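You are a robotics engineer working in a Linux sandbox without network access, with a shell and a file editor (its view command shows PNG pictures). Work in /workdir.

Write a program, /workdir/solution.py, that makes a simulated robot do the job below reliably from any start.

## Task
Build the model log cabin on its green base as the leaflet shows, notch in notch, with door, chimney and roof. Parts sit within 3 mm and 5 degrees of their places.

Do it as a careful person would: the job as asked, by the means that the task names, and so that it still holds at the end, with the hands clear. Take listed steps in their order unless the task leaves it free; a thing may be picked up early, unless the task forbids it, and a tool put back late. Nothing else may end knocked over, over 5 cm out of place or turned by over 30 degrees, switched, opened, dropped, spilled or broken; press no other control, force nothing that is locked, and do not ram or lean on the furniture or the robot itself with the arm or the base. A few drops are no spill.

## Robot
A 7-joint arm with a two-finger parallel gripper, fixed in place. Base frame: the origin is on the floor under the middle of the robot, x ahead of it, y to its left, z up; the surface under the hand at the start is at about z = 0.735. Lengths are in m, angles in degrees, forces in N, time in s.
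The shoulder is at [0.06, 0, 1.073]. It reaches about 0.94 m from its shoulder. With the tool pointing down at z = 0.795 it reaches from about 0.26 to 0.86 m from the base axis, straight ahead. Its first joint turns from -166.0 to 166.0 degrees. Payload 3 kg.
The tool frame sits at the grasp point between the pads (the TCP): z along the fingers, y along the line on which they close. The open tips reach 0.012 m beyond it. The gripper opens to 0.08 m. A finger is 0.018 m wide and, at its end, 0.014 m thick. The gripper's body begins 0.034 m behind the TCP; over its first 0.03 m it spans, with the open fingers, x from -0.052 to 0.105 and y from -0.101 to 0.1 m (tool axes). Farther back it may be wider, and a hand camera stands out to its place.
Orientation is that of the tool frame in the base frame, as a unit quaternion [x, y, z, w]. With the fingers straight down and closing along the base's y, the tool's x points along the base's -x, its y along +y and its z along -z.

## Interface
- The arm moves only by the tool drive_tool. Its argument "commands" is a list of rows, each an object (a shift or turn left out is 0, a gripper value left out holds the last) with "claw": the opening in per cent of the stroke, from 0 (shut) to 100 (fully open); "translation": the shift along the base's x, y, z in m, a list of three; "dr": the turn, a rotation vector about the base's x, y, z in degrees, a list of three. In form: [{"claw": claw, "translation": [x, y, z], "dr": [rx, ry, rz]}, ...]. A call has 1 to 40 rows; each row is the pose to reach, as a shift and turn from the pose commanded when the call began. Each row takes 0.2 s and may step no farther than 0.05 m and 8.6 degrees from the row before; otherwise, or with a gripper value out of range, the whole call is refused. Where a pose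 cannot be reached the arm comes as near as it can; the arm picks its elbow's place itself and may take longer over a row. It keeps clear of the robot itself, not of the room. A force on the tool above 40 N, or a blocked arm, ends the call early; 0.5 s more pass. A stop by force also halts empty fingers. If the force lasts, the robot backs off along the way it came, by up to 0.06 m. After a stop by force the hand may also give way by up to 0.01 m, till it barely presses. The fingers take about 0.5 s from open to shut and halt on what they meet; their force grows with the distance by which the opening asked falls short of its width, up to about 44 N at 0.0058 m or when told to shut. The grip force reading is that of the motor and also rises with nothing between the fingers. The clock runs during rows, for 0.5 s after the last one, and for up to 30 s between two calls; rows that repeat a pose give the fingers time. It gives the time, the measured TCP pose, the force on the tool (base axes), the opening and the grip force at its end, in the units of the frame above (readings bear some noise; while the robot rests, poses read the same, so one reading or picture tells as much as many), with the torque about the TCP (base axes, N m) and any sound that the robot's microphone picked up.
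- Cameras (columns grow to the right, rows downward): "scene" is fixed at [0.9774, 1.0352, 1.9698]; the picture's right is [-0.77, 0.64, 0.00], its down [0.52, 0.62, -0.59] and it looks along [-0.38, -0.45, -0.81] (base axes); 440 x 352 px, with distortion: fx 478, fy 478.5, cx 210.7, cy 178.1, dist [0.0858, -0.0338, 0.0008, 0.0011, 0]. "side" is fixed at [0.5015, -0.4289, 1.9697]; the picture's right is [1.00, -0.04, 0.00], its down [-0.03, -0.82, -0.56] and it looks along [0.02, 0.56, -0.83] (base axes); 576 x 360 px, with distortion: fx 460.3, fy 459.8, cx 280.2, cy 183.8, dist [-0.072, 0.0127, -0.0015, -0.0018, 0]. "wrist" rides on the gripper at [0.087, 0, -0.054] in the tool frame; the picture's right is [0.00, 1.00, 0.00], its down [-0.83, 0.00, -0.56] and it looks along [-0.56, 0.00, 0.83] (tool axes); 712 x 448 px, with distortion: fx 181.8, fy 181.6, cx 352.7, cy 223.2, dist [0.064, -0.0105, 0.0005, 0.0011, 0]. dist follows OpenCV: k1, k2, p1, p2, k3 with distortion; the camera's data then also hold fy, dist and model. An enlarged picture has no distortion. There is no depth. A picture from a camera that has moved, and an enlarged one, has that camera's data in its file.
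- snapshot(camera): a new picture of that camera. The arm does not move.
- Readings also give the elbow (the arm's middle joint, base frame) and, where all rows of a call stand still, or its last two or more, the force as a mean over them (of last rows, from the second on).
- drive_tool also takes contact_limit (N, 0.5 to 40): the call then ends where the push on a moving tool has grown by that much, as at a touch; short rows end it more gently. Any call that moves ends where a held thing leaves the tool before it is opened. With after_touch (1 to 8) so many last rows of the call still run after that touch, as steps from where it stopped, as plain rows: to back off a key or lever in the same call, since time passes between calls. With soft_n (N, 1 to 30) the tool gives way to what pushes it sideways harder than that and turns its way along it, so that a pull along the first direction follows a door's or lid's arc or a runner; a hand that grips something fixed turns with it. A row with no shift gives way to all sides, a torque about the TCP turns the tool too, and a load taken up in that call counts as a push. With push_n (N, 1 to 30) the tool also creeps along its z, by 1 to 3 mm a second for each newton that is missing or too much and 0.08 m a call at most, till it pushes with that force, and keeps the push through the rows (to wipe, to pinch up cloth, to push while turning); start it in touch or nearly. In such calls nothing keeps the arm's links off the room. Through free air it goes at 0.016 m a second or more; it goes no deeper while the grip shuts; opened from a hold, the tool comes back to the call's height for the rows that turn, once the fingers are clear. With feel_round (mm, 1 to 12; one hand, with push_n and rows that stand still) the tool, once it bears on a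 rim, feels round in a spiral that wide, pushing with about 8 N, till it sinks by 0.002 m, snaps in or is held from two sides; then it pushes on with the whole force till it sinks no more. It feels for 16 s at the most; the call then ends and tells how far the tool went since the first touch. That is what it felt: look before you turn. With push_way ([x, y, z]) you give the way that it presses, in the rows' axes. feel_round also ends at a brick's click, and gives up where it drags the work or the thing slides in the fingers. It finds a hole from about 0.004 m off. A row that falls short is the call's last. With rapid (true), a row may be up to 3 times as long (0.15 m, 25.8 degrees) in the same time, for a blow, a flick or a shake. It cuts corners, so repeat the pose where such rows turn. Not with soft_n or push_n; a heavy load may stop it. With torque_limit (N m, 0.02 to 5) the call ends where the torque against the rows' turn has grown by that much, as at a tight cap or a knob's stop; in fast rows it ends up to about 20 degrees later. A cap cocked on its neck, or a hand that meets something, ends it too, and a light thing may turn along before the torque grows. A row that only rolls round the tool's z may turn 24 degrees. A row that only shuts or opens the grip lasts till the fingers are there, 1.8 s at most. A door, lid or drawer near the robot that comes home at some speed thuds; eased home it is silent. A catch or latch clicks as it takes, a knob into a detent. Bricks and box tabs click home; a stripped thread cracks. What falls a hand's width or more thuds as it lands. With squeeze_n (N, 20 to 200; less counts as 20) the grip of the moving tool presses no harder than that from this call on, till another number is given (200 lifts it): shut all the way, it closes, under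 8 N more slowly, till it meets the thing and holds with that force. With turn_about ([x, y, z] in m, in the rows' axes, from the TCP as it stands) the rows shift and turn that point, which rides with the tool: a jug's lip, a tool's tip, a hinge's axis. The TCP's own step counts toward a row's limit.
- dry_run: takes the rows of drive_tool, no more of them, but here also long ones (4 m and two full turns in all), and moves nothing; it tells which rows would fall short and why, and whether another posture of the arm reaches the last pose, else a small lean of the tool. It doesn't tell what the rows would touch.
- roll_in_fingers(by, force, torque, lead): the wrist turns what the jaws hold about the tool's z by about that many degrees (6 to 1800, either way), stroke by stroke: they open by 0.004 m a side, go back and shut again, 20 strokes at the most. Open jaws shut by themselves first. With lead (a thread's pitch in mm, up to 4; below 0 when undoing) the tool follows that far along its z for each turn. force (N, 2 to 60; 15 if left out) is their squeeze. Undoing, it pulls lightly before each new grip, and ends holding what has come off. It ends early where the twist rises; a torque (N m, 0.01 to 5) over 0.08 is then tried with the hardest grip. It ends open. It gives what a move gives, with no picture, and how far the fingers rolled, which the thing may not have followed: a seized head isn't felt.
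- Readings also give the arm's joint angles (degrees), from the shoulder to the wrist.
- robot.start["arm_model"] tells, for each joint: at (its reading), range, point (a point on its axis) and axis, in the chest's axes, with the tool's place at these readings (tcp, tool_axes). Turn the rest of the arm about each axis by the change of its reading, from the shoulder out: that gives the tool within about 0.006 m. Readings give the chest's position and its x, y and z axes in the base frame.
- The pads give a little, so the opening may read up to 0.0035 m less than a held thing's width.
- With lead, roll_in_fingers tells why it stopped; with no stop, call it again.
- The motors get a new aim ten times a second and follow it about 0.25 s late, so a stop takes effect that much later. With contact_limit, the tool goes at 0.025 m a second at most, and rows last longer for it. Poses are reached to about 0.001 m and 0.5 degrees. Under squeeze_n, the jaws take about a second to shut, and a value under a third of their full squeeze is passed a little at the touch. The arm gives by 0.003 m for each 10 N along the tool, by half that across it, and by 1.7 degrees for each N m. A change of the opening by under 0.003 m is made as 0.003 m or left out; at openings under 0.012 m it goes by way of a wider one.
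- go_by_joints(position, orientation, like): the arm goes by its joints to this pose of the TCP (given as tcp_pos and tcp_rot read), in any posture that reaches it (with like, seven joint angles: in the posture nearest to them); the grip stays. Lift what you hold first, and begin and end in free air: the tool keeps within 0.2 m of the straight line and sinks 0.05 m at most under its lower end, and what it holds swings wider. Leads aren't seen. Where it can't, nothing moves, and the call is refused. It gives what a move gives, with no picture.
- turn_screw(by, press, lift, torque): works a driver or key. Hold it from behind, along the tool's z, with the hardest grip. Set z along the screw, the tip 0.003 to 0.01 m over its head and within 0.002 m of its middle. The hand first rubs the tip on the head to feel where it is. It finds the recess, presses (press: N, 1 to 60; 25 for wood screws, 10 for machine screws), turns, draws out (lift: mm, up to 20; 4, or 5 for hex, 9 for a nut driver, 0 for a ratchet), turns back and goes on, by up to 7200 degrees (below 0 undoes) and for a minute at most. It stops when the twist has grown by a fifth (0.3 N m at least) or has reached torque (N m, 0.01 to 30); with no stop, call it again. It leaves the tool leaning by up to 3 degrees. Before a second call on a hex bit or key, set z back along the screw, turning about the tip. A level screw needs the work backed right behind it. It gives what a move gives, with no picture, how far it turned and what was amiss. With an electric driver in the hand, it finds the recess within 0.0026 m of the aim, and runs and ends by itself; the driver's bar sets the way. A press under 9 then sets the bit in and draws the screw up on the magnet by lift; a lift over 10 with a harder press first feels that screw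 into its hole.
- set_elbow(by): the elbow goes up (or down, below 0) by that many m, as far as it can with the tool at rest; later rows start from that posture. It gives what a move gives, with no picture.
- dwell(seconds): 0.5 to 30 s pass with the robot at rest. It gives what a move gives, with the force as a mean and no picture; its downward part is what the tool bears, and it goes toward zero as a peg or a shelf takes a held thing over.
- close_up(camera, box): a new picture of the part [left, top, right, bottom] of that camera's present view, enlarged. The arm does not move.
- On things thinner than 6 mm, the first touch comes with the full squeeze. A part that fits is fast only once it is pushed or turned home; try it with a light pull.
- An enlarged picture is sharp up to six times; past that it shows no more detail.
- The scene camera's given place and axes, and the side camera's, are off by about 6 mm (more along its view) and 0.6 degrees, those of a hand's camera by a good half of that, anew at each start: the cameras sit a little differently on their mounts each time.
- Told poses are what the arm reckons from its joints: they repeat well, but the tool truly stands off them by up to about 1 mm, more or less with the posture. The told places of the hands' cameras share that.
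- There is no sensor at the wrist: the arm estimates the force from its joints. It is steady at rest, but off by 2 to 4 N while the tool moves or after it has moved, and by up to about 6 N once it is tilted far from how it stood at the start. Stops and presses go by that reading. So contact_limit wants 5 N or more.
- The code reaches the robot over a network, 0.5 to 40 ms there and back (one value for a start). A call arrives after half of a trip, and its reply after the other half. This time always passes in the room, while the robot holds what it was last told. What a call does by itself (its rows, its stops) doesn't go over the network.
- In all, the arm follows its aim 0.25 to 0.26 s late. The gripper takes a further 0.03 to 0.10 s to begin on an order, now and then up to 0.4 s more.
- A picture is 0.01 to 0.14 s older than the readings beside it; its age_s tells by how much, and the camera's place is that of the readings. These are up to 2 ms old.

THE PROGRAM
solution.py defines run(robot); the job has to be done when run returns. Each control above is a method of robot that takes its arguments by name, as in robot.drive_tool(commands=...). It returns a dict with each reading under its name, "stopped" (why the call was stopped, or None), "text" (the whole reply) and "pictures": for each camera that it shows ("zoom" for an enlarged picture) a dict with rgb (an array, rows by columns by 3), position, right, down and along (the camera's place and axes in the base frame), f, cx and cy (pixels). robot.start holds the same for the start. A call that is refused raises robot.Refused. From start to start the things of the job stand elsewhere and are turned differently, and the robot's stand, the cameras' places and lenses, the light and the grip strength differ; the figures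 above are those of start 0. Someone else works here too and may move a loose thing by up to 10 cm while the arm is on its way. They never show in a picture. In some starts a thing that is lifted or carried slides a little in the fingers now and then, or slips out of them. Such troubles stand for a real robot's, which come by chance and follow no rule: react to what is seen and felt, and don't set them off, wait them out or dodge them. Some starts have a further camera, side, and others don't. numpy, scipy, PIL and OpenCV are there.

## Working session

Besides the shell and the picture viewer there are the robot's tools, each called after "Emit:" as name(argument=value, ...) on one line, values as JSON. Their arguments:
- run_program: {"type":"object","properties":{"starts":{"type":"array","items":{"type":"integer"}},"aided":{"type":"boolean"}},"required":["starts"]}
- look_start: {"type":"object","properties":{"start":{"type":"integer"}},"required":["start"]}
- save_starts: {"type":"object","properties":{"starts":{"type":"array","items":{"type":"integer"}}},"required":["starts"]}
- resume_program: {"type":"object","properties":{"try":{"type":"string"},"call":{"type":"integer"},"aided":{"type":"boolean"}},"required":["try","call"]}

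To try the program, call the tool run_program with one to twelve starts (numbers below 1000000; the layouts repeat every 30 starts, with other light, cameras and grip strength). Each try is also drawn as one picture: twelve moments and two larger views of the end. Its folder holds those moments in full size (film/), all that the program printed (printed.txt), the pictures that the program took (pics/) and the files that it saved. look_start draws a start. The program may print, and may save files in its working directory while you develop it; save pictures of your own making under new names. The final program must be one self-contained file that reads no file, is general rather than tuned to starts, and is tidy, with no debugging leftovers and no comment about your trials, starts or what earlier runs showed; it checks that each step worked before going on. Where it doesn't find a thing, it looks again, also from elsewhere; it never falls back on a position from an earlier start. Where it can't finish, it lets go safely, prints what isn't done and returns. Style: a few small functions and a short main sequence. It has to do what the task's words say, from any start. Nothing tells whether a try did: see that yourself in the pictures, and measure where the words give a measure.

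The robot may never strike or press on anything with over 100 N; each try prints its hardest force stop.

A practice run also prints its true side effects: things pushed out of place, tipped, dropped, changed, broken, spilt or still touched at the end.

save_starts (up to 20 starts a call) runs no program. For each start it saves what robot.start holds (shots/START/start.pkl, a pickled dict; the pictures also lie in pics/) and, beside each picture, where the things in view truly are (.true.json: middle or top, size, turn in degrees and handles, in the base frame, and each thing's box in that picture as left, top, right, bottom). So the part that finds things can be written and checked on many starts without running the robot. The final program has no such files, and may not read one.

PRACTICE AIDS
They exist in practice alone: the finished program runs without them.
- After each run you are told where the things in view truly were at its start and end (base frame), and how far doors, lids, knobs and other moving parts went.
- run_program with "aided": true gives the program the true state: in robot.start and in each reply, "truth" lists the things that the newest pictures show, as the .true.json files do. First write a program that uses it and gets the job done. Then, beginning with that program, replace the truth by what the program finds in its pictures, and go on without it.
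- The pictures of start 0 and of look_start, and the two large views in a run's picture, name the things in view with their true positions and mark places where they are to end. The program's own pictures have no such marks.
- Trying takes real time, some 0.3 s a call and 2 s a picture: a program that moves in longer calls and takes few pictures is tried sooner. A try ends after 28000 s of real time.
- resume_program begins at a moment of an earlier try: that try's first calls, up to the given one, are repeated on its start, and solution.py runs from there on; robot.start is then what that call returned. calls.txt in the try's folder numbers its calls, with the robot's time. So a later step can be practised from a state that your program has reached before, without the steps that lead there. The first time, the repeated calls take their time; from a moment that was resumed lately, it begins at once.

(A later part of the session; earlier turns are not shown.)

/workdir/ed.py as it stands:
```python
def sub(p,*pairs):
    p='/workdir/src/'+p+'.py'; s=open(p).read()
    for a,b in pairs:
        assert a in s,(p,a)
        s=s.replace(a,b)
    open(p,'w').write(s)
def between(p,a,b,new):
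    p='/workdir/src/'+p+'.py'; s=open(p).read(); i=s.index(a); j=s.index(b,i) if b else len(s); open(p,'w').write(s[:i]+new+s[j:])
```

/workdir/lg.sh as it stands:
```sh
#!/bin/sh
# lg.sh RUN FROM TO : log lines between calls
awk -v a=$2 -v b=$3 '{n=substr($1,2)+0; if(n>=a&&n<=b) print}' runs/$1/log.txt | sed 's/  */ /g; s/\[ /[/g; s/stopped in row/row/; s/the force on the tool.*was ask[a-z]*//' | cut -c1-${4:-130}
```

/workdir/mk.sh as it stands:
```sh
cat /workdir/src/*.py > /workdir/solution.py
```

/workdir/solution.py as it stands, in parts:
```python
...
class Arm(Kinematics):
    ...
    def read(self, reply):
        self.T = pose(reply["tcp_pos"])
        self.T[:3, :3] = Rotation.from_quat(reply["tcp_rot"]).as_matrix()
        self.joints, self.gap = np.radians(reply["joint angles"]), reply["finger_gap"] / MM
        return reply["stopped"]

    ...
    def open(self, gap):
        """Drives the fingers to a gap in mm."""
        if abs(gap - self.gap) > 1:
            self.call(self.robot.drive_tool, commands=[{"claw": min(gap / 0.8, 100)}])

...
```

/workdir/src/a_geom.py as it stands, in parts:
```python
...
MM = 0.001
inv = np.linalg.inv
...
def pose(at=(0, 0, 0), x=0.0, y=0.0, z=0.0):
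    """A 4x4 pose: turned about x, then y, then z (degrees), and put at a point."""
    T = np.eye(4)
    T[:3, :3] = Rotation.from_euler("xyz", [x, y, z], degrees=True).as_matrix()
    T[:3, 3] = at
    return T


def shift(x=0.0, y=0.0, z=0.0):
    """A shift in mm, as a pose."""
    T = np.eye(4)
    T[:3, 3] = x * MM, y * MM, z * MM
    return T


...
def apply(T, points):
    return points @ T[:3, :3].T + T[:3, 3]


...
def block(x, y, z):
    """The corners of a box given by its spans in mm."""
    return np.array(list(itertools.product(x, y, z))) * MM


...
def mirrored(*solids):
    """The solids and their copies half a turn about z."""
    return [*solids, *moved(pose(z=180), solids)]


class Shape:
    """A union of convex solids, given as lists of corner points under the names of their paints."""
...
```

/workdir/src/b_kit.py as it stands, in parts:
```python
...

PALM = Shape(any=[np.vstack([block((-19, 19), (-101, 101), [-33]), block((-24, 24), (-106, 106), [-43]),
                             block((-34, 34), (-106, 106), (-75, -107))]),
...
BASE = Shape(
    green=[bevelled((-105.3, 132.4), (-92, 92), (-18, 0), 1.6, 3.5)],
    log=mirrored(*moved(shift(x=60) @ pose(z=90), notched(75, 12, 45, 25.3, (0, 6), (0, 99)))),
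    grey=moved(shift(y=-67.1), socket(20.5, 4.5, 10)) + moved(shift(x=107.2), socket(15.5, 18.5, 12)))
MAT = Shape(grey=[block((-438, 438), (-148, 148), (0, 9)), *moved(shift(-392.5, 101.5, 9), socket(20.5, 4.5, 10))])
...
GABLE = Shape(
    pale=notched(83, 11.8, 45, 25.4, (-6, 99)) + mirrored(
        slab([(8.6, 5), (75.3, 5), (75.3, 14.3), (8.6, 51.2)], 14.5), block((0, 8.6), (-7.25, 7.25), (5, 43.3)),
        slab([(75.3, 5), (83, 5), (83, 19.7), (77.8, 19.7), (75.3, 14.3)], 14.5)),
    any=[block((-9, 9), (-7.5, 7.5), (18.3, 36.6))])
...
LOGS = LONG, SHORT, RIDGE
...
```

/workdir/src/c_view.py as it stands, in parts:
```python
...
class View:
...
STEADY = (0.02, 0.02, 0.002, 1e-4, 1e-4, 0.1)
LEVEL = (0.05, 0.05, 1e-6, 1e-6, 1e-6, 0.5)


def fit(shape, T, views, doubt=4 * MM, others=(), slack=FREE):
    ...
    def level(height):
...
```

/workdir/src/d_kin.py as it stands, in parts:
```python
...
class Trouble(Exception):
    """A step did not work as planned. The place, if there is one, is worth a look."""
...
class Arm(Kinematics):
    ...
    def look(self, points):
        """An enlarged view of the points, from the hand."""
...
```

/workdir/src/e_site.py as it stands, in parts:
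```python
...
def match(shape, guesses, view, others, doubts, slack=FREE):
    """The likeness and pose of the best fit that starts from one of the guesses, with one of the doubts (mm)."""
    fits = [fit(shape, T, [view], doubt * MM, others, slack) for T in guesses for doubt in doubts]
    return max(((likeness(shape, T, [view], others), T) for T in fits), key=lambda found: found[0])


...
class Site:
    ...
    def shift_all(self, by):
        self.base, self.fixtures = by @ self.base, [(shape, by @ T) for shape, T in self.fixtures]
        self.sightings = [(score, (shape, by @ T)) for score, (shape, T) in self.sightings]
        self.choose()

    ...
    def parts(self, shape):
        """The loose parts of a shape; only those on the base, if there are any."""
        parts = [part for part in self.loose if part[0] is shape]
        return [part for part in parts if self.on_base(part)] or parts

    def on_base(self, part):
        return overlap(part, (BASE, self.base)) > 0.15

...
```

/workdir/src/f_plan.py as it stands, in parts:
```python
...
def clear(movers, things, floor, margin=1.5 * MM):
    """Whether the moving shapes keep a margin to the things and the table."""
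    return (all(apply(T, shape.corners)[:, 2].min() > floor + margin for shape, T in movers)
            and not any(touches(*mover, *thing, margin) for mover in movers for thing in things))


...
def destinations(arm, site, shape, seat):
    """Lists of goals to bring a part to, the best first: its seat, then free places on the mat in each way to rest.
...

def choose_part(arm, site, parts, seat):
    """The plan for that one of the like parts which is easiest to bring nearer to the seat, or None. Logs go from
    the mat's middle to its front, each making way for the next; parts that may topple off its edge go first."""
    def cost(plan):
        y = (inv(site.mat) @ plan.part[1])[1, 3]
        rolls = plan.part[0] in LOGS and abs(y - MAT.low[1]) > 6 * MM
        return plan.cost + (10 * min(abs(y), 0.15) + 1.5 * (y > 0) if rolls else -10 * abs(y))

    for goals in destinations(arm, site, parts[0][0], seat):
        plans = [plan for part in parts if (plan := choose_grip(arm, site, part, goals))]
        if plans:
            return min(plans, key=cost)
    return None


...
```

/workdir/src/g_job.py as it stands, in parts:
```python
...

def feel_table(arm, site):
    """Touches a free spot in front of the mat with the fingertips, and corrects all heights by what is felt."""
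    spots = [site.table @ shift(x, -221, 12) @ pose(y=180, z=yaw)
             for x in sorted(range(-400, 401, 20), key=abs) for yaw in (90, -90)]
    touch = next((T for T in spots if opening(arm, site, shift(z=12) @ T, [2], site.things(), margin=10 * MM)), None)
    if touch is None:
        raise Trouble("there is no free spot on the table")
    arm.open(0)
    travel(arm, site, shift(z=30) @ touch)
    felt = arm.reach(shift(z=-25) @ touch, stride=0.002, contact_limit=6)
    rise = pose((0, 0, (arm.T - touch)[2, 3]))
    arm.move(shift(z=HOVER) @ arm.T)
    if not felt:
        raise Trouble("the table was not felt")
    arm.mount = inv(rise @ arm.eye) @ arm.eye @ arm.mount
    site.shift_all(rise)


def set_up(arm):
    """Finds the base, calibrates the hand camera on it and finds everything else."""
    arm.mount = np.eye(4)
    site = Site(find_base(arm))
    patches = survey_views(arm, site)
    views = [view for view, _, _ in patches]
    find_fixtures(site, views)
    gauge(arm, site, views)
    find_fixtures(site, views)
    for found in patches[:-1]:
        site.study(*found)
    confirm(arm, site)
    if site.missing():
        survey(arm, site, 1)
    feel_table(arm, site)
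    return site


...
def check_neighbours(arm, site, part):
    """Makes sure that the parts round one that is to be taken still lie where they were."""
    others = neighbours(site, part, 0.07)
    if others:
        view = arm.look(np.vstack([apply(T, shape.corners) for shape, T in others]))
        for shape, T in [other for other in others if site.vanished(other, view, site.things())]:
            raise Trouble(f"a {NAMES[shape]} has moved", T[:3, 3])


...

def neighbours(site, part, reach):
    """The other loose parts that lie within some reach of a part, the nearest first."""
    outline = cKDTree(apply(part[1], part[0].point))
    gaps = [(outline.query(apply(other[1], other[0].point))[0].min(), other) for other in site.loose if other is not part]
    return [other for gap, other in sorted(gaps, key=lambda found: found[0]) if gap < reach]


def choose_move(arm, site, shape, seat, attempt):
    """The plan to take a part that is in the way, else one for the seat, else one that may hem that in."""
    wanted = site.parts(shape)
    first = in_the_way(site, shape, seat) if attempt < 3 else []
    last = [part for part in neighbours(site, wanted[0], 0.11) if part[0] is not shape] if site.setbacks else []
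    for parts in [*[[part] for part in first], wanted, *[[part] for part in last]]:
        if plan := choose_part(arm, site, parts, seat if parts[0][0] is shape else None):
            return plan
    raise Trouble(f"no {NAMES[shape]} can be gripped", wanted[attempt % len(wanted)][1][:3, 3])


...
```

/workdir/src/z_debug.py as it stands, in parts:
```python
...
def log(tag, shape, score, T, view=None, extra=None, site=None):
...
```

```bash
cd /workdir && cat > e5.py <<'E'
from ed import *
between('g_job','def feel_table','def set_up','''def level(arm, site):
    """Corrects the camera's place along the upright tool, and with it all heights, by how it sees the fingertips."""
    tips = fingertips(arm.gap)
    guesses = [arm.T @ shift(z=z) for z in range(-15, 16, 3)]
    view = arm.look(np.vstack([apply(T, tips.corners) for T in guesses]))
    view.screens.clear()
    score, seen = match(tips, guesses, view, (), [2], PLUMB)
    log("tips", BASE, score, seen, None, inv(arm.T) @ seen)
    if score < 0.2:
        raise Trouble("the fingertips are not in sight")
    rise = pose((0, 0, (arm.T - seen)[2, 3]))
    arm.mount = inv(rise @ arm.eye) @ arm.eye @ arm.mount
    site.shift_all(rise)


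''')
sub('g_job',('    feel_table(arm, site)\n','    level(arm, site)\n'))
sub('c_view',('LEVEL = (0.05, 0.05, 1e-6, 1e-6, 1e-6, 0.5)\n','LEVEL = (0.05, 0.05, 1e-6, 1e-6, 1e-6, 0.5)\nPLUMB = (1e-6, 1e-6, 0.02, 1e-6, 1e-6, 1e-6)\n'))
sub('b_kit',('PALM = Shape','''def fingertips(gap):
    """What the hand camera sees of the fingers' ends: dark pads on pale backs."""
    pad, back = (mirrored(block((-9, 9), np.add(span, gap / 2), (-5.6, 9))) for span in ((0, 9.5), (9.5, 13.5)))
    return Shape(grey=pad, any=back)


PALM = Shape'''))
between('f_plan','def choose_part','    for goals in destinations(arm, site, parts[0][0]','''def choose_part(arm, site, parts, seat):
    """The plan for that one of the like parts which is easiest to bring nearer to the seat, or None. Logs go from
    the mat's middle to its front, each making way for the next. Parts that may topple off its edge go first, and
    so do those on which a standing gable may topple."""
    def cost(plan):
        y = (inv(site.mat) @ plan.part[1])[1, 3]
        rolls = plan.part[0] in LOGS and abs(y - MAT.low[1]) > 6 * MM
        exposed = any(shape is GABLE and T[2, 2] > 0.9 for shape, T in site.neighbours(plan.part, 0.035))
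        return plan.cost + (10 * min(abs(y), 0.15) + 1.5 * (y > 0) - 3 * exposed if rolls else -10 * abs(y))

''')
between('g_job','def neighbours(','def choose_move','')
sub('g_job',('neighbours(site, part, 0.07)','site.neighbours(part, 0.07)'),('neighbours(site, wanted[0], 0.11)','site.neighbours(wanted[0], 0.11)'))
sub('e_site',('    def on_base(self','''    def neighbours(self, part, reach):
        """The other loose parts that lie within some reach of a part, the nearest first."""
        outline = cKDTree(apply(part[1], part[0].point))
        gaps = [(outline.query(apply(other[1], other[0].point))[0].min(), other) for other in self.loose if other is not part]
        return [other for gap, other in sorted(gaps, key=lambda found: found[0]) if gap < reach]

    def on_base(self'''))
E
python e5.py && cat t29.py && (time python t29.py 0 7 10 14 | tail -20)
```

```text
exec(open('lib.py').read())
class R: pass
for s in map(int,sys.argv[1:]):
    S=truesite(s); B=S.base; r=R(); r.start=start(s); arm=Arm(r); out=[]; T0=time.time()
    lean=lambda T: round(np.degrees(np.arccos(-T[2,2])))
    for shape,seat in STEPS:
        for part in in_the_way(S,shape,seat):
            try:
                plan=choose_part(arm,S,[part],None)
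                if not plan: raise Trouble('no grip')
                S.forget(lambda p:p is plan.part); arm.load=part[0],inv(plan.grip); arm.width=plan.width
                goal=choose_goal(arm,S,None); S.note(1,part[0],goal); out.append(f'room {len(S.built)} {NAME[part[0]]} {show(inv(B)@part[1])[:2]}') if part[0] is not RIDGE else 0
            except Trouble as e: out.append(f'!!! room {len(S.built)} {e} {show(inv(B)@part[1])}'); pickle.dump((B,[(NAME[a],b) for a,b in S.fixtures],[(NAME[a],b) for a,b in S.loose],S.built),open('tmp/dbg.pkl','wb'))
        if not S.parts(shape): S.built+=(len(S.built),); continue
        for n in range(6):
            t0=time.time()
            plan=choose_part(arm,S,S.parts(shape),seat); e='no grip'
            if not plan:
                bad=S.parts(shape)[0]; out.append(f'!!! {e} {show(inv(B)@bad[1])} r={norm((bad[1][:3,3]-arm.shoulder)[:2]):.3f}'); S.forget(lambda p:p is bad); break
            S.forget(lambda p:p is plan.part); arm.load=shape,inv(plan.grip); arm.gap=plan.width-.6; arm.width=plan.width
            try: goal=choose_goal(arm,S,seat)
            except Trouble as e: out.append(f'!!! {e}'); break
            direct=norm((goal-B@seat)[:3,3])<.02
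            arm.T=shift(z=LIFT)@plan.tool; arm.joints=arm.solve(arm.T)
            try: up,c,_=find_route(arm,S,shift(z=25)@goal@plan.grip); route=''
            except Trouble as e: route='NO ROUTE'
            tilt=norm(turn(goal,min(twins(shape,B@seat),key=lambda T:norm(turn(T,goal)))))
            if not direct or route or plan.width==17.3 or plan.cost>3.5 or tilt>8: out.append(f"{NAME[shape]} {show(inv(B)@plan.part[1])} lean {lean(plan.tool)} {lean(goal@plan.grip)} w{plan.width} c{plan.cost:.1f} t{tilt:.0f} {'' if direct else 'via mat'} {route} {time.time()-t0:.0f}s")
            if direct: break
            S.note(1,shape,S.grounded(shape,goal,type('V',(),{'T':shift(z=9999)@goal})))
        S.built+=(len(S.built),)
    print(f'== {s} {time.time()-T0:.0f}s',*out,sep='\n  ',flush=True)
== 0 13s
== 7 7s
== 10 9s
== 14 12s
  SHORT [251.8 -20.5  -6.    0.    0.    0. ] lean 0 0 w17.3 c3.5 t0   1s
real	0m41.706s
user	0m53.478s
sys	0m1.114s
```

```bash
cd /workdir && sed -i 's/- 3 \* exposed/- 2 * exposed/' src/f_plan.py && python t29.py 14 | tail -3 && sh mk.sh && python -c "import ast;ast.parse(open('solution.py').read())"
```

```text
== 14 13s
  SHORT [251.8 -20.5  -6.    0.    0.    0. ] lean 0 0 w17.3 c3.5 t0   1s
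```

Emit:
run_program(starts=[200,201,202,203,204,205,206,207,208,209,210,211])

```text
start 200: the program ran to its end; ended at 947 s after 604 calls; force stops 0; side effects: none; picture: runs/050_start200/film.png
truly, at the start (base frame, m): model cabin base middle [0.541, 0.418, 0.759], turned -45.0 degrees; long toy log middle [0.176, 0.466, 0.747], turned 127.0 degrees; long toy log middle [0.285, 0.504, 0.756], turned -45.0 degrees; short toy log middle [0.589, 0.13, 0.756], turned -45.0 degrees; short toy log middle [0.624, 0.165, 0.756], turned -45.0 degrees; long toy log middle [0.32, 0.54, 0.756], turned -45.0 degrees; long toy log middle [0.356, 0.575, 0.756], turned -45.0 degrees; short toy log middle [0.66, 0.2, 0.756], turned -45.0 degrees; short toy log middle [0.695, 0.236, 0.756], turned -45.0 degrees; long toy log middle [0.391, 0.61, 0.756], turned -45.0 degrees; long toy log middle [0.426, 0.646, 0.756], turned -45.0 degrees; toy gable middle [0.73, 0.271, 0.775], turned -45.0 degrees; toy roof panel middle [0.104, 0.655, 0.752], turned 139.0 degrees; toy gable middle [0.766, 0.306, 0.775], turned -45.0 degrees; toy roof panel middle [0.761, 0.02, 0.752], turned -16.0 degrees; toy ridge pole middle [0.39, 0.332, 0.752], turned -49.0 degrees
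truly, at the end (base frame, m): model cabin base middle [0.54, 0.418, 0.759], turned -45.0 degrees; long toy log middle [0.563, 0.46, 0.823], turned 135.0 degrees; long toy log middle [0.499, 0.396, 0.774], turned -45.0 degrees; short toy log middle [0.489, 0.47, 0.811], turned -135.0 degrees; short toy log middle [0.489, 0.471, 0.786], turned -135.0 degrees; long toy log middle [0.563, 0.459, 0.774], turned -45.0 degrees; long toy log middle [0.564, 0.46, 0.799], turned -45.0 degrees; short toy log middle [0.574, 0.386, 0.786], turned -135.0 degrees; short toy log middle [0.574, 0.386, 0.811], turned -135.0 degrees; long toy log middle [0.499, 0.396, 0.799], turned -45.0 degrees; long toy log middle [0.499, 0.397, 0.823], turned -45.0 degrees; toy gable middle [0.573, 0.385, 0.855], turned -135.0 degrees; toy roof panel middle [0.104, 0.655, 0.752], turned 139.0 degrees; toy gable middle [0.809, 0.349, 0.745], turned -45.0 degrees; toy roof panel middle [0.761, 0.02, 0.752], turned -16.0 degrees; toy ridge pole middle [0.314, 0.574, 0.752], turned -45.0 degrees
Trying again: the gable slipped out of the fingers
Trying again: no gable can be gripped
Trying again: no gable can be gripped
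Trying again: no gable can be gripped
Trying again: no gable can be gripped
Trying again: no gable can be gripped
Trying again: no gable can be gripped
Trying again: no gable can be gripped
Trying again: no gable can be gripped
Trying again: no gable can be gripped
Trying again: no gable can be gripped
Trying again: no gable can be gripped
Trying again: no gable can be gripped
Trying again: no gable can be gripped
Trying again: no gable can be gripped
Not done: the gable could not be seated, so the steps from there on are left

start 201: the program ran to its end; ended at 673 s after 453 calls; force stops 0; side effects: none; picture: runs/050_start201/film.png
truly, at the start (base frame, m): model cabin base middle [0.541, 0.348, 0.759], turned -45.0 degrees; long toy log middle [0.275, 0.281, 0.747], turned 134.0 degrees; long toy log middle [0.285, 0.434, 0.756], turned -45.0 degrees; short toy log middle [0.589, 0.059, 0.756], turned -45.0 degrees; short toy log middle [0.624, 0.094, 0.756], turned -45.0 degrees; long toy log middle [0.32, 0.469, 0.756], turned -45.0 degrees; long toy log middle [0.356, 0.504, 0.756], turned -45.0 degrees; short toy log middle [0.66, 0.13, 0.756], turned -45.0 degrees; short toy log middle [0.695, 0.165, 0.756], turned -45.0 degrees; long toy log middle [0.391, 0.54, 0.756], turned -45.0 degrees; long toy log middle [0.392, 0.674, 0.747], turned -44.0 degrees; toy gable middle [0.73, 0.2, 0.775], turned -45.0 degrees; toy roof panel middle [0.187, 0.613, 0.752], turned 139.0 degrees; toy gable middle [0.766, 0.236, 0.775], turned -45.0 degrees; toy roof panel middle [0.735, -0.066, 0.753], turned -99.0 degrees; toy ridge pole middle [0.426, 0.236, 0.752], turned -45.0 degrees
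truly, at the end (base frame, m): model cabin base middle [0.541, 0.348, 0.759], turned -45.0 degrees; long toy log middle [0.564, 0.389, 0.799], turned 135.0 degrees; long toy log middle [0.499, 0.325, 0.774], turned -45.0 degrees; short toy log middle [0.488, 0.4, 0.811], turned -135.0 degrees; short toy log middle [0.573, 0.315, 0.786], turned -135.0 degrees; long toy log middle [0.563, 0.389, 0.774], turned -45.0 degrees; long toy log middle [0.499, 0.325, 0.799], turned -45.0 degrees; short toy log middle [0.489, 0.4, 0.786], turned -135.0 degrees; short toy log middle [0.574, 0.316, 0.811], turned -135.0 degrees; long toy log middle [0.563, 0.389, 0.823], turned -45.0 degrees; long toy log middle [0.499, 0.326, 0.823], turned -45.0 degrees; toy gable middle [0.489, 0.399, 0.855], turned -135.0 degrees; toy roof panel middle [0.497, 0.323, 0.872], turned 135.0 degrees; toy gable middle [0.573, 0.314, 0.855], turned -135.0 degrees; toy roof panel middle [0.565, 0.39, 0.872], turned -45.0 degrees; toy ridge pole middle [0.531, 0.357, 0.883], turned -45.0 degrees

start 202: the program ran to its end; ended at 1095 s after 632 calls; force stops 0; side effects: none; picture: runs/050_start202/film.png
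truly, at the start (base frame, m): model cabin base middle [0.434, 0.383, 0.759], turned -45.0 degrees; long toy log middle [0.12, 0.429, 0.756], turned -54.0 degrees; long toy log middle [0.179, 0.469, 0.756], turned -45.0 degrees; short toy log middle [0.483, 0.094, 0.756], turned -45.0 degrees; short toy log middle [0.518, 0.13, 0.756], turned -45.0 degrees; long toy log middle [0.214, 0.504, 0.756], turned -45.0 degrees; long toy log middle [0.25, 0.54, 0.756], turned -45.0 degrees; short toy log middle [0.554, 0.165, 0.756], turned -45.0 degrees; short toy log middle [0.589, 0.2, 0.756], turned -45.0 degrees; long toy log middle [0.285, 0.575, 0.756], turned -45.0 degrees; long toy log middle [0.336, 0.771, 0.747], turned -26.0 degrees; toy gable middle [0.624, 0.236, 0.775], turned -45.0 degrees; toy roof panel middle [0.074, 0.633, 0.752], turned -53.0 degrees; toy gable middle [0.66, 0.271, 0.775], turned -45.0 degrees; toy roof panel middle [0.67, 0.005, 0.756], turned 30.0 degrees; toy ridge pole middle [0.288, 0.294, 0.752], turned 121.0 degrees
truly, at the end (base frame, m): model cabin base middle [0.434, 0.383, 0.759], turned -45.0 degrees; long toy log middle [0.457, 0.425, 0.799], turned -45.0 degrees; long toy log middle [0.457, 0.425, 0.774], turned -45.0 degrees; short toy log middle [0.382, 0.436, 0.811], turned -135.0 degrees; short toy log middle [0.467, 0.351, 0.811], turned -135.0 degrees; long toy log middle [0.393, 0.361, 0.774], turned 135.0 degrees; long toy log middle [0.393, 0.362, 0.799], turned -45.0 degrees; short toy log middle [0.467, 0.35, 0.786], turned -135.0 degrees; short toy log middle [0.383, 0.436, 0.786], turned -135.0 degrees; long toy log middle [0.457, 0.425, 0.823], turned -45.0 degrees; long toy log middle [0.393, 0.361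, 0.823], turned 135.0 degrees; toy gable middle [0.382, 0.436, 0.855], turned -135.0 degrees; toy roof panel middle [0.392, 0.359, 0.872], turned -46.0 degrees; toy gable middle [0.466, 0.35, 0.855], turned -135.0 degrees; toy roof panel middle [0.458, 0.425, 0.872], turned 135.0 degrees; toy ridge pole middle [0.424, 0.393, 0.883], turned 135.0 degrees
Trying again: the long log slipped out of the fingers
Trying again: the short log slipped out of the fingers
Trying again: the chimney does not show in the fingers

start 203: the program ran to its end; ended at 864 s after 499 calls; force stops 0; side effects: none; picture: runs/050_start203/film.png
truly, at the start (base frame, m): model cabin base middle [0.47, 0.418, 0.759], turned -45.0 degrees; long toy log middle [0.179, 0.469, 0.756], turned -45.0 degrees; long toy log middle [0.214, 0.504, 0.756], turned -45.0 degrees; short toy log middle [0.518, 0.13, 0.756], turned -45.0 degrees; short toy log middle [0.554, 0.165, 0.756], turned -45.0 degrees; long toy log middle [0.25, 0.54, 0.756], turned -45.0 degrees; long toy log middle [0.285, 0.575, 0.756], turned -45.0 degrees; short toy log middle [0.589, 0.2, 0.756], turned -45.0 degrees; short toy log middle [0.624, 0.236, 0.756], turned -45.0 degrees; long toy log middle [0.32, 0.61, 0.756], turned -45.0 degrees; long toy log middle [0.371, 0.688, 0.747], turned 133.0 degrees; toy gable middle [0.66, 0.271, 0.775], turned -45.0 degrees; toy roof panel middle [0.083, 0.627, 0.756], turned 27.0 degrees; toy gable middle [0.695, 0.306, 0.775], turned -45.0 degrees; toy roof panel middle [0.745, 0.071, 0.752], turned -49.0 degrees; toy ridge pole middle [0.286, 0.289, 0.743], turned -37.0 degrees
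truly, at the end (base frame, m): model cabin base middle [0.47, 0.418, 0.759], turned -45.0 degrees; long toy log middle [0.492, 0.46, 0.799], turned -45.0 degrees; long toy log middle [0.428, 0.396, 0.774], turned -45.0 degrees; short toy log middle [0.418, 0.471, 0.811], turned -135.0 degrees; short toy log middle [0.503, 0.386, 0.811], turned -135.0 degrees; long toy log middle [0.492, 0.46, 0.774], turned -45.0 degrees; long toy log middle [0.428, 0.397, 0.799], turned -45.0 degrees; short toy log middle [0.418, 0.471, 0.786], turned -135.0 degrees; short toy log middle [0.503, 0.386, 0.786], turned -135.0 degrees; long toy log middle [0.492, 0.461, 0.823], turned -45.0 degrees; long toy log middle [0.429, 0.397, 0.823], turned 135.0 degrees; toy gable middle [0.418, 0.472, 0.855], turned -135.0 degrees; toy roof panel middle [0.494, 0.462, 0.872], turned -45.0 degrees; toy gable middle [0.503, 0.386, 0.855], turned -135.0 degrees; toy roof panel middle [0.428, 0.395, 0.872], turned -45.0 degrees; toy ridge pole middle [0.46, 0.429, 0.883], turned -45.0 degrees
Trying again: the base has not stayed in its place

start 204: the program ran to its end; ended at 4096 s after 1437 calls; force stops 0; side effects: cabin short0 on the floor; picture: runs/050_start204/film.png
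truly, at the start (base frame, m): model cabin base middle [0.528, 0.013, 0.759], turned -90.0 degrees; long toy log middle [0.358, 0.255, 0.756], turned -90.0 degrees; long toy log middle [0.408, 0.255, 0.756], turned -90.0 degrees; short toy log middle [0.358, -0.225, 0.756], turned -90.0 degrees; short toy log middle [0.408, -0.225, 0.756], turned -90.0 degrees; long toy log middle [0.458, 0.255, 0.756], turned -90.0 degrees; long toy log middle [0.508, 0.255, 0.756], turned -90.0 degrees; short toy log middle [0.458, -0.225, 0.756], turned -90.0 degrees; short toy log middle [0.508, -0.225, 0.756], turned -90.0 degrees; long toy log middle [0.558, 0.255, 0.756], turned -90.0 degrees; long toy log middle [0.661, 0.418, 0.752], turned -123.0 degrees; toy gable middle [0.558, -0.225, 0.775], turned -90.0 degrees; toy roof panel middle [0.429, 0.439, 0.756], turned -41.0 degrees; toy gable middle [0.608, -0.225, 0.775], turned -90.0 degrees; toy roof panel middle [0.353, -0.4, 0.753], turned -135.0 degrees; toy ridge pole middle [0.342, 0.045, 0.752], turned -96.0 degrees
truly, at the end (base frame, m): model cabin base middle [0.528, 0.014, 0.759], turned -90.0 degrees; long toy log middle [0.573, 0.027, 0.799], turned -90.0 degrees; long toy log middle [0.483, 0.027, 0.774], turned -90.0 degrees; short toy log middle [0.267, -0.536, 0.012], turned -166.0 degrees; short toy log middle [0.528, -0.033, 0.811], turned -180.0 degrees; long toy log middle [0.574, 0.027, 0.774], turned -90.0 degrees; long toy log middle [0.483, 0.027, 0.799], turned -90.0 degrees; short toy log middle [0.529, 0.087, 0.787], turned -180.0 degrees; short toy log middle [0.528, -0.033, 0.787], turned 180.0 degrees; long toy log middle [0.558, 0.255, 0.756], turned -90.0 degrees; long toy log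 middle [0.66, 0.418, 0.752], turned -123.0 degrees; toy gable middle [0.558, -0.225, 0.775], turned -90.0 degrees; toy roof panel middle [0.429, 0.439, 0.756], turned -41.0 degrees; toy gable middle [0.608, -0.225, 0.775], turned -90.0 degrees; toy roof panel middle [0.353, -0.4, 0.753], turned -135.0 degrees; toy ridge pole middle [0.342, 0.045, 0.752], turned -96.0 degrees
Trying again: the gable is not where it was
Trying again: the gable is not where it was
Trying again: the short log does not show in the fingers
Trying again: the short log does not show in the fingers
Trying again: the short log does not show in the fingers
Trying again: the short log does not show in the fingers
Trying again: the short log does not show in the fingers
Trying again: the short log is not where it was
Trying again: no short log is in sight
Trying again: no short log is in sight
Trying again: no short log is in sight
Trying again: the short log is not where it was
Trying again: no short log is in sight
Trying again: no short log is in sight
Trying again: no short log is in sight
Trying again: the short log does not show in the fingers
Trying again: the short log does not show in the fingers
Trying again: no short log is in sight
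Trying again: the short log is not where it was
Not done: the short log could not be seated, so the steps from there on are left

start 205: the program ran to its end; ended at 831 s after 505 calls; force stops 0; side effects: none; picture: runs/050_start205/film.png
truly, at the start (base frame, m): model cabin base middle [0.364, 0.454, 0.759], turned -45.0 degrees; long toy log middle [0.171, 0.328, 0.747], turned -36.0 degrees; long toy log middle [0.108, 0.54, 0.756], turned -45.0 degrees; short toy log middle [0.459, 0.105, 0.756], turned 145.0 degrees; short toy log middle [0.448, 0.2, 0.756], turned -45.0 degrees; long toy log middle [0.143, 0.575, 0.756], turned -45.0 degrees; long toy log middle [0.179, 0.61, 0.756], turned -45.0 degrees; short toy log middle [0.483, 0.236, 0.756], turned -45.0 degrees; short toy log middle [0.518, 0.271, 0.756], turned -45.0 degrees; long toy log middle [0.214, 0.646, 0.756], turned -45.0 degrees; long toy log middle [0.276, 0.771, 0.752], turned -141.0 degrees; toy gable middle [0.554, 0.306, 0.775], turned -45.0 degrees; toy roof panel middle [-0.017, 0.731, 0.752], turned -161.0 degrees; toy gable middle [0.589, 0.342, 0.775], turned -45.0 degrees; toy roof panel middle [0.599, 0.094, 0.752], turned -29.0 degrees; toy ridge pole middle [0.25, 0.342, 0.752], turned -45.0 degrees
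truly, at the end (base frame, m): model cabin base middle [0.364, 0.454, 0.759], turned -45.0 degrees; long toy log middle [0.322, 0.432, 0.799], turned -45.0 degrees; long toy log middle [0.323, 0.432, 0.774], turned -45.0 degrees; short toy log middle [0.312, 0.506, 0.811], turned 45.0 degrees; short toy log middle [0.311, 0.506, 0.786], turned -135.0 degrees; long toy log middle [0.385, 0.495, 0.774], turned -45.0 degrees; long toy log middle [0.386, 0.495, 0.799], turned -45.0 degrees; short toy log middle [0.396, 0.421, 0.786], turned -136.0 degrees; short toy log middle [0.396, 0.421, 0.811], turned -135.0 degrees; long toy log middle [0.386, 0.495, 0.823], turned -45.0 degrees; long toy log middle [0.322, 0.431, 0.823], turned -45.0 degrees; toy gable middle [0.311, 0.506, 0.855], turned -135.0 degrees; toy roof panel middle [0.321, 0.43, 0.872], turned 135.0 degrees; toy gable middle [0.397, 0.421, 0.855], turned -135.0 degrees; toy roof panel middle [0.387, 0.497, 0.872], turned 135.0 degrees; toy ridge pole middle [0.354, 0.463, 0.883], turned -45.0 degrees
Trying again: the fingertips are not in sight

start 206: the program ran to its end; ended at 1291 s after 707 calls; force stops 0; side effects: none; picture: runs/050_start206/film.png
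truly, at the start (base frame, m): model cabin base middle [0.505, 0.312, 0.759], turned -45.0 degrees; long toy log middle [0.226, 0.329, 0.756], turned 153.0 degrees; long toy log middle [0.25, 0.398, 0.756], turned -45.0 degrees; short toy log middle [0.554, 0.023, 0.756], turned -45.0 degrees; short toy log middle [0.589, 0.059, 0.756], turned -45.0 degrees; long toy log middle [0.285, 0.434, 0.756], turned -45.0 degrees; long toy log middle [0.32, 0.469, 0.756], turned -45.0 degrees; short toy log middle [0.668, 0.057, 0.756], turned -38.0 degrees; short toy log middle [0.66, 0.13, 0.756], turned -45.0 degrees; long toy log middle [0.356, 0.504, 0.756], turned -45.0 degrees; long toy log middle [0.355, 0.733, 0.747], turned -38.0 degrees; toy gable middle [0.794, 0.098, 0.775], turned -134.0 degrees; toy roof panel middle [0.118, 0.603, 0.752], turned -93.0 degrees; toy gable middle [0.73, 0.2, 0.775], turned -45.0 degrees; toy roof panel middle [0.71, -0.114, 0.752], turned 55.0 degrees; toy ridge pole middle [0.391, 0.2, 0.752], turned -45.0 degrees
truly, at the end (base frame, m): model cabin base middle [0.505, 0.312, 0.759], turned -45.0 degrees; long toy log middle [0.528, 0.354, 0.799], turned 135.0 degrees; long toy log middle [0.464, 0.29, 0.774], turned -45.0 degrees; short toy log middle [0.539, 0.281, 0.811], turned -135.0 degrees; short toy log middle [0.453, 0.365, 0.811], turned -135.0 degrees; long toy log middle [0.528, 0.354, 0.774], turned -45.0 degrees; long toy log middle [0.464, 0.29, 0.799], turned -45.0 degrees; short toy log middle [0.538, 0.279, 0.786], turned 45.0 degrees; short toy log middle [0.453, 0.364, 0.786], turned 45.0 degrees; long toy log middle [0.528, 0.355, 0.823], turned -45.0 degrees; long toy log middle [0.464, 0.291,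 0.823], turned -45.0 degrees; toy gable middle [0.454, 0.364, 0.855], turned -135.0 degrees; toy roof panel middle [0.463, 0.289, 0.872], turned -45.0 degrees; toy gable middle [0.539, 0.28, 0.855], turned -135.0 degrees; toy roof panel middle [0.53, 0.356, 0.872], turned 135.0 degrees; toy ridge pole middle [0.496, 0.322, 0.883], turned -45.0 degrees
Trying again: stopped in row 2: the force on the tool changed by as much as was asked; the commanded pose now lies on the row's line, as far along as the tool got
Trying again: stopped in row 3: the force on the tool changed by as much as was asked; the commanded pose now lies on the row's line, as far along as the tool got
Trying again: the ridge pole is not where it was

start 207: the program ran to its end; ended at 2370 s after 1083 calls; force stops 0; side effects: cabin ridge on the floor; picture: runs/050_start207/film.png
truly, at the start (base frame, m): model cabin base middle [0.505, 0.383, 0.759], turned -45.0 degrees; long toy log middle [0.214, 0.433, 0.756], turned -45.0 degrees; long toy log middle [0.25, 0.469, 0.756], turned -45.0 degrees; short toy log middle [0.554, 0.094, 0.756], turned -45.0 degrees; short toy log middle [0.589, 0.129, 0.756], turned -45.0 degrees; long toy log middle [0.285, 0.504, 0.756], turned -45.0 degrees; long toy log middle [0.32, 0.54, 0.756], turned -45.0 degrees; short toy log middle [0.624, 0.165, 0.756], turned -45.0 degrees; short toy log middle [0.66, 0.2, 0.756], turned -45.0 degrees; long toy log middle [0.356, 0.575, 0.756], turned -45.0 degrees; long toy log middle [0.406, 0.647, 0.747], turned -45.0 degrees; toy gable middle [0.695, 0.235, 0.775], turned -45.0 degrees; toy roof panel middle [0.077, 0.666, 0.747], turned -139.0 degrees; toy gable middle [0.73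, 0.271, 0.775], turned -45.0 degrees; toy roof panel middle [0.759, 0.03, 0.756], turned -156.0 degrees; toy ridge pole middle [0.376, 0.267, 0.752], turned -57.0 degrees
truly, at the end (base frame, m): model cabin base middle [0.505, 0.383, 0.759], turned -45.0 degrees; long toy log middle [0.529, 0.425, 0.799], turned -45.0 degrees; long toy log middle [0.464, 0.361, 0.774], turned -45.0 degrees; short toy log middle [0.454, 0.435, 0.811], turned -135.0 degrees; short toy log middle [0.454, 0.435, 0.786], turned -135.0 degrees; long toy log middle [0.528, 0.425, 0.774], turned -45.0 degrees; long toy log middle [0.464, 0.361, 0.799], turned 135.0 degrees; short toy log middle [0.539, 0.35, 0.786], turned -135.0 degrees; short toy log middle [0.539, 0.35, 0.811], turned -135.0 degrees; long toy log middle [0.528, 0.424, 0.823], turned -45.0 degrees; long toy log middle [0.464, 0.361, 0.823], turned -45.0 degrees; toy gable middle [0.454, 0.435, 0.855], turned -136.0 degrees; toy roof panel middle [0.077, 0.666, 0.747], turned -139.0 degrees; toy gable middle [0.538, 0.349, 0.855], turned -135.0 degrees; toy roof panel middle [0.759, 0.03, 0.756], turned -156.0 degrees; toy ridge pole middle [0.116, 0.245, 0.012], turned -68.0 degrees
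Trying again: the long log is not where it was
Trying again: the ridge pole is not where it was
Trying again: the ridge pole is not where it was
Trying again: the ridge pole is not where it was
Trying again: no ridge pole is in sight
Trying again: the ridge pole is not where it was
Trying again: the ridge pole is not where it was
Trying again: no ridge pole is in sight
Trying again: no ridge pole is in sight
Trying again: the ridge pole is not where it was
Trying again: no ridge pole is in sight
Trying again: the ridge pole is not where it was
Trying again: no ridge pole is in sight
Trying again: the ridge pole is not where it was
Trying again: the ridge pole is not where it was
Not done: the ridge pole could not be seated, so the steps from there on are left

start 208: the program ran to its end; ended at 2174 s after 1025 calls; force stops 0; side effects: cabin ridge on the floor; picture: runs/050_start208/film.png
truly, at the start (base frame, m): model cabin base middle [0.434, 0.383, 0.759], turned -45.0 degrees; long toy log middle [0.143, 0.433, 0.756], turned -45.0 degrees; long toy log middle [0.179, 0.469, 0.756], turned -45.0 degrees; short toy log middle [0.483, 0.094, 0.756], turned -45.0 degrees; short toy log middle [0.518, 0.13, 0.756], turned -45.0 degrees; long toy log middle [0.214, 0.504, 0.756], turned -45.0 degrees; long toy log middle [0.25, 0.54, 0.756], turned -45.0 degrees; short toy log middle [0.554, 0.165, 0.756], turned -45.0 degrees; short toy log middle [0.589, 0.2, 0.756], turned -45.0 degrees; long toy log middle [0.285, 0.575, 0.756], turned -45.0 degrees; long toy log middle [0.296, 0.624, 0.756], turned -45.0 degrees; toy gable middle [0.624, 0.236, 0.775], turned -45.0 degrees; toy roof panel middle [0.028, 0.608, 0.752], turned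 -10.0 degrees; toy gable middle [0.66, 0.271, 0.775], turned -45.0 degrees; toy roof panel middle [0.698, 0.044, 0.753], turned 180.0 degrees; toy ridge pole middle [0.275, 0.201, 0.743], turned 134.0 degrees
truly, at the end (base frame, m): model cabin base middle [0.434, 0.383, 0.759], turned -45.0 degrees; long toy log middle [0.457, 0.425, 0.799], turned -45.0 degrees; long toy log middle [0.393, 0.361, 0.774], turned -45.0 degrees; short toy log middle [0.383, 0.435, 0.811], turned -135.0 degrees; short toy log middle [0.384, 0.435, 0.786], turned -135.0 degrees; long toy log middle [0.457, 0.424, 0.774], turned -45.0 degrees; long toy log middle [0.393, 0.361, 0.823], turned -45.0 degrees; short toy log middle [0.467, 0.351, 0.811], turned -135.0 degrees; short toy log middle [0.467, 0.349, 0.786], turned -135.0 degrees; long toy log middle [0.457, 0.424, 0.823], turned -45.0 degrees; long toy log middle [0.393, 0.361, 0.799], turned -45.0 degrees; toy gable middle [0.383, 0.435, 0.855], turned -135.0 degrees; toy roof panel middle [0.028, 0.608, 0.752], turned -10.0 degrees; toy gable middle [0.467, 0.35, 0.855], turned -135.0 degrees; toy roof panel middle [0.698, 0.044, 0.753], turned 180.0 degrees; toy ridge pole middle [-0.006, 0.495, 0.012], turned -12.0 degrees
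Trying again: the long log slipped out of the fingers
Trying again: the ridge pole slipped out of the fingers
Trying again: the ridge pole is not where it was
Trying again: the ridge pole is not where it was
Trying again: no ridge pole is in sight
Trying again: the ridge pole is not where it was
Trying again: no ridge pole is in sight
Trying again: the ridge pole is not where it was
Trying again: no ridge pole can be gripped
Trying again: the ridge pole is not where it was
Trying again: the ridge pole is not where it was
Trying again: the ridge pole is not where it was
Trying again: the ridge pole is not where it was
Trying again: the ridge pole is not where it was
Trying again: no ridge pole is in sight
Not done: the ridge pole could not be seated, so the steps from there on are left

start 209: the program ran to its end; ended at 725 s after 459 calls; force stops 0; side effects: none; picture: runs/050_start209/film.png
truly, at the start (base frame, m): model cabin base middle [0.528, -0.137, 0.759], turned -90.0 degrees; long toy log middle [0.294, 0.015, 0.747], turned 84.0 degrees; long toy log middle [0.408, 0.105, 0.756], turned -90.0 degrees; short toy log middle [0.358, -0.375, 0.756], turned -90.0 degrees; short toy log middle [0.408, -0.375, 0.756], turned -90.0 degrees; long toy log middle [0.458, 0.105, 0.756], turned -90.0 degrees; long toy log middle [0.508, 0.105, 0.756], turned -90.0 degrees; short toy log middle [0.458, -0.375, 0.756], turned -90.0 degrees; short toy log middle [0.508, -0.375, 0.756], turned -90.0 degrees; long toy log middle [0.558, 0.105, 0.756], turned -90.0 degrees; long toy log middle [0.663, 0.203, 0.747], turned -89.0 degrees; toy gable middle [0.558, -0.375, 0.775], turned -90.0 degrees; toy roof panel middle [0.462, 0.343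, 0.748], turned 12.0 degrees; toy gable middle [0.601, -0.41, 0.775], turned 86.0 degrees; toy roof panel middle [0.375, -0.569, 0.753], turned 135.0 degrees; toy ridge pole middle [0.368, -0.135, 0.752], turned -90.0 degrees
truly, at the end (base frame, m): model cabin base middle [0.528, -0.136, 0.759], turned -90.0 degrees; long toy log middle [0.574, -0.123, 0.823], turned 90.0 degrees; long toy log middle [0.483, -0.123, 0.774], turned -90.0 degrees; short toy log middle [0.529, -0.063, 0.811], turned 0.0 degrees; short toy log middle [0.528, -0.182, 0.786], turned 0.0 degrees; long toy log middle [0.574, -0.123, 0.774], turned -90.0 degrees; long toy log middle [0.573, -0.123, 0.799], turned -90.0 degrees; short toy log middle [0.529, -0.062, 0.786], turned 0.0 degrees; short toy log middle [0.529, -0.183, 0.811], turned -180.0 degrees; long toy log middle [0.483, -0.123, 0.799], turned -90.0 degrees; long toy log middle [0.484, -0.122, 0.823], turned -90.0 degrees; toy gable middle [0.529, -0.063, 0.855], turned 180.0 degrees; toy roof panel middle [0.482, -0.123, 0.872], turned 90.0 degrees; toy gable middle [0.529, -0.184, 0.855], turned 0.0 degrees; toy roof panel middle [0.576, -0.123, 0.872], turned -90.0 degrees; toy ridge pole middle [0.529, -0.123, 0.883], turned -90.0 degrees
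Trying again: stopped in row 2: the force on the tool changed by as much as was asked; the commanded pose now lies on the row's line, as far along as the tool got

start 210: the program ran to its end; ended at 3142 s after 1079 calls; force stops 0; side effects: none; picture: runs/050_start210/film.png
truly, at the start (base frame, m): model cabin base middle [0.541, 0.418, 0.759], turned -45.0 degrees; long toy log middle [0.25, 0.469, 0.756], turned -45.0 degrees; long toy log middle [0.285, 0.504, 0.756], turned -45.0 degrees; short toy log middle [0.589, 0.13, 0.756], turned -45.0 degrees; short toy log middle [0.624, 0.165, 0.756], turned -45.0 degrees; long toy log middle [0.32, 0.54, 0.756], turned -45.0 degrees; long toy log middle [0.356, 0.575, 0.756], turned -45.0 degrees; short toy log middle [0.66, 0.2, 0.756], turned -45.0 degrees; short toy log middle [0.695, 0.236, 0.756], turned -45.0 degrees; long toy log middle [0.391, 0.61, 0.756], turned -45.0 degrees; long toy log middle [0.348, 0.802, 0.752], turned -80.0 degrees; toy gable middle [0.73, 0.271, 0.775], turned -45.0 degrees; toy roof panel middle [0.177, 0.723, 0.752], turned 125.0 degrees; toy gable middle [0.766, 0.306, 0.775], turned -45.0 degrees; toy roof panel middle [0.725, 0.05, 0.756], turned -128.0 degrees; toy ridge pole middle [0.426, 0.306, 0.752], turned -45.0 degrees
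truly, at the end (base frame, m): model cabin base middle [0.541, 0.418, 0.759], turned -45.0 degrees; long toy log middle [0.499, 0.396, 0.774], turned -45.0 degrees; long toy log middle [0.286, 0.504, 0.756], turned -45.0 degrees; short toy log middle [0.589, 0.13, 0.756], turned -45.0 degrees; short toy log middle [0.624, 0.165, 0.756], turned -45.0 degrees; long toy log middle [0.563, 0.46, 0.774], turned -45.0 degrees; long toy log middle [0.358, 0.58, 0.756], turned -41.0 degrees; short toy log middle [0.66, 0.2, 0.756], turned -45.0 degrees; short toy log middle [0.695, 0.236, 0.756], turned -45.0 degrees; long toy log middle [0.41, 0.627, 0.756], turned -47.0 degrees; long toy log middle [0.348, 0.802, 0.752], turned -80.0 degrees; toy gable middle [0.73, 0.271, 0.775], turned -45.0 degrees; toy roof panel middle [0.177, 0.723, 0.752], turned 125.0 degrees; toy gable middle [0.804, 0.345, 0.745], turned -45.0 degrees; toy roof panel middle [0.725, 0.05, 0.756], turned -128.0 degrees; toy ridge pole middle [0.426, 0.306, 0.752], turned -45.0 degrees
Trying again: stopped in row 2: the force on the tool changed by as much as was asked; the commanded pose now lies on the row's line, as far along as the tool got
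Trying again: the gable is not where it was
Trying again: the long log does not go down
Trying again: the long log does not go down
Trying again: no long log is in sight
Trying again: the long log does not go down
Trying again: the long log does not go down
Trying again: the long log does not go down
Trying again: the long log does not go down
Trying again: the long log does not go down
Trying again: the long log does not go down
Trying again: the long log does not go down
Trying again: the long log does not go down
Trying again: the long log does not go down
Not done: the long log could not be seated, so the steps from there on are left

start 211: the program ran to its end; ended at 681 s after 453 calls; force stops 0; side effects: none; picture: runs/050_start211/film.png
truly, at the start (base frame, m): model cabin base middle [0.541, 0.348, 0.759], turned -45.0 degrees; long toy log middle [0.323, 0.246, 0.747], turned 138.0 degrees; long toy log middle [0.285, 0.434, 0.756], turned -45.0 degrees; short toy log middle [0.589, 0.059, 0.756], turned -45.0 degrees; short toy log middle [0.624, 0.094, 0.756], turned -45.0 degrees; long toy log middle [0.32, 0.469, 0.756], turned -45.0 degrees; long toy log middle [0.356, 0.504, 0.756], turned -45.0 degrees; short toy log middle [0.66, 0.13, 0.756], turned -45.0 degrees; short toy log middle [0.695, 0.165, 0.756], turned -45.0 degrees; long toy log middle [0.391, 0.54, 0.756], turned -45.0 degrees; long toy log middle [0.426, 0.575, 0.756], turned -45.0 degrees; toy gable middle [0.73, 0.2, 0.775], turned -45.0 degrees; toy roof panel middle [0.087, 0.647, 0.747], turned -147.0 degrees; toy gable middle [0.766, 0.236, 0.775], turned -45.0 degrees; toy roof panel middle [0.795, -0.04, 0.752], turned -172.0 degrees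; toy ridge pole middle [0.426, 0.236, 0.752], turned -45.0 degrees
truly, at the end (base frame, m): model cabin base middle [0.541, 0.348, 0.759], turned -45.0 degrees; long toy log middle [0.499, 0.326, 0.799], turned -45.0 degrees; long toy log middle [0.499, 0.326, 0.774], turned -45.0 degrees; short toy log middle [0.489, 0.4, 0.811], turned -135.0 degrees; short toy log middle [0.574, 0.315, 0.811], turned -135.0 degrees; long toy log middle [0.563, 0.389, 0.774], turned -46.0 degrees; long toy log middle [0.563, 0.389, 0.799], turned -45.0 degrees; short toy log middle [0.488, 0.4, 0.786], turned -135.0 degrees; short toy log middle [0.573, 0.315, 0.786], turned -135.0 degrees; long toy log middle [0.562, 0.389, 0.823], turned -45.0 degrees; long toy log middle [0.499, 0.325, 0.823], turned -45.0 degrees; toy gable middle [0.489, 0.4, 0.855], turned -135.0 degrees; toy roof panel middle [0.564, 0.391, 0.872], turned 135.0 degrees; toy gable middle [0.573, 0.315, 0.855], turned -135.0 degrees; toy roof panel middle [0.498, 0.324, 0.872], turned -45.0 degrees; toy ridge pole middle [0.531, 0.358, 0.883], turned -45.0 degrees
```

```bash
cd /workdir; cp solution.py old/solution_050.py; ./lg.sh 050_start210 0 260 150 | grep -v " down \|shows"
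```

```text
c18 fixture 0.3 [503.5 377.6 746.1 -0. -0. -45.5] 
c18 fixture 0.58 [588.3 582.1 746.1 -0. -0. -52.3] 
c25 fixture 0.35 [505.3 384.1 746.1 -0. -0. -45.1] 
c25 fixture 0.71 [590.2 591.4 746.1 -0. -0. -52.2] 
c89 tips 0.33 [728.9 228.4 1064.3 179.9 0.1 -71. ] [-0. 0. -10.4 -0. 0. -0. ] 
c89 long log 0.66 [-227.9 -169.9 -6.1 1.9 -0.3 -0. ]
c89 short log 0.5 [252. -170.4 -5.7 1.7 0.6 0.3]
c89 ridge pole 0.43 [13.3 -160.5 -10.8 -27.3 -6. 177.3]
c89 long log 0.42 [-228.9 -19.9 -3.6 -4.8 -2.8 0.5]
c89 long log 0.41 [-229.2 -69.2 -2.3 -11.1 -4.4 1.3]
c89 long log 0.41 [-228.7 -120.3 -5.7 -16.8 0.1 -0.1]
c89 roof panel 0.52 [-458. -41.7 -14.7 2.5 6.1 170.4]
c89 door 0.73 [-378.7 52.8 -17.5 1.4 -1.2 -2.3]
c89 short log 0.48 [252.7 -119.9 -5.4 -10.8 0.9 -0.3]
c89 short log 0.46 [252.5 -69.9 -5.8 -4.1 -0.3 0.1]
c89 short log 0.44 [252.8 -19.8 -6.1 0.4 0.2 -0. ]
c89 chimney 0.64 [409.6 32.7 -17.8 -0.3 -0.2 115.4]
c89 roof panel 0.4 [405.3 -130.5 -10.6 -1.9 5.7 96.2]
c89 setup 0 [531.7 427.4 762.7 -0. -0. -45.1] [2.2 -2. 10. -0.2 0.3 -0.5] 
c95 sight long log 0.58 [-227.8 -69.8 -6.8 -0.8 0.3 -0. ] pic37
c99 sight long log 0.61 [-227.7 -70.1 -6.5 0.4 0.1 -0. ] pic38
c100 take long log 0.29 [-227.7 -70.1 -2.5 -179.6 0.1 -0. ] [-0. 0. 4. 180. 0. 0.] 
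c105 load long log 0.56 [-227.8 -69.9 33.6 2.3 0. -0. ] [0.4 0. 0.1 2.2 0.3 0.2] pic40
c109 base 0.67 [0.2 0.2 0. 0. 0. 0. ] [0.2 0.2 0. 0. 0. 0. ] pic41
c109 load long log 0.46 [-0.3 45.3 36.1 -3. -0.3 -0. ] [-0.3 -0.7 0.4 -3.3 -0.1 0. ] pic41
c115 base 0.72 [0.2 0.2 0.3 0. -0. -0. ] [0. -0. 0.2 0. -0. -0. ] pic42
c115 seated long log 0.58 [0.5 45.2 12.3 2.9 0.1 -0. ] [0.3 -0. -0.3 2.9 0.1 0. ] pic42
c120 sight long log 0.63 [-227.8 -170.1 -6.3 0.3 -0.2 -0.1] pic43
c121 take long log 0.88 [-264.4 -170.1 -2.4 -179.7 -0.2 -0.1] [-36.6 0. 4. 180. 0. 0. ] 
c126 load long log 0.52 [-227.8 -169.6 34. 1.8 0. -0.1] [-0.1 -0.2 -0.3 1.5 -0.4 0.2] pic45
c130 base 0.58 [0.2 0. -0.4 0. -0. -0.1] [-0.1 -0.1 -0.7 -0. 0. -0.1] pic46
c130 load long log 0.55 [0.4 -44.6 37.8 2.7 -0.2 -0.1] [-0.2 0.2 0.2 2.6 0.1 -0. ] pic46
c136 base 0.64 [0.4 0. -0.4 -0. -0. -0.1] [0.2 -0. -0. -0. -0. 0. ] pic47
c136 seated long log 0.54 [0.4 -45. 12.2 -2.6 -0.1 -0.1] [0.1 0. 0.3 -2.6 -0.1 -0. ] pic47
c141 sight short log 0.69 [252.2 -69.9 -6.8 -0.1 0.2 -0. ] pic48
c142 take short log 0.4 [252.2 -69.9 -2.8 179.9 0.2 -0. ] [-0. 0. 4. 180. 0. 0.] 
c144 ! drive_tool row 2:  [-1.6, -2.1, 1.7] 0.0386 []
c144 Trying again: row 2: ; the commanded pose now lies on the row's line, as far along as the tool got
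c221 base 0.43 [0.2 0.4 0.2 -0. -0. -0.1] [-0.2 0.4 0.6 0. 0. 0. ] pic76
c224 sight gable 0.13 [62.9 -25. 70. 118.7 85.7 -152.2] pic77
c224 Trying again: the gable is not where it was
```

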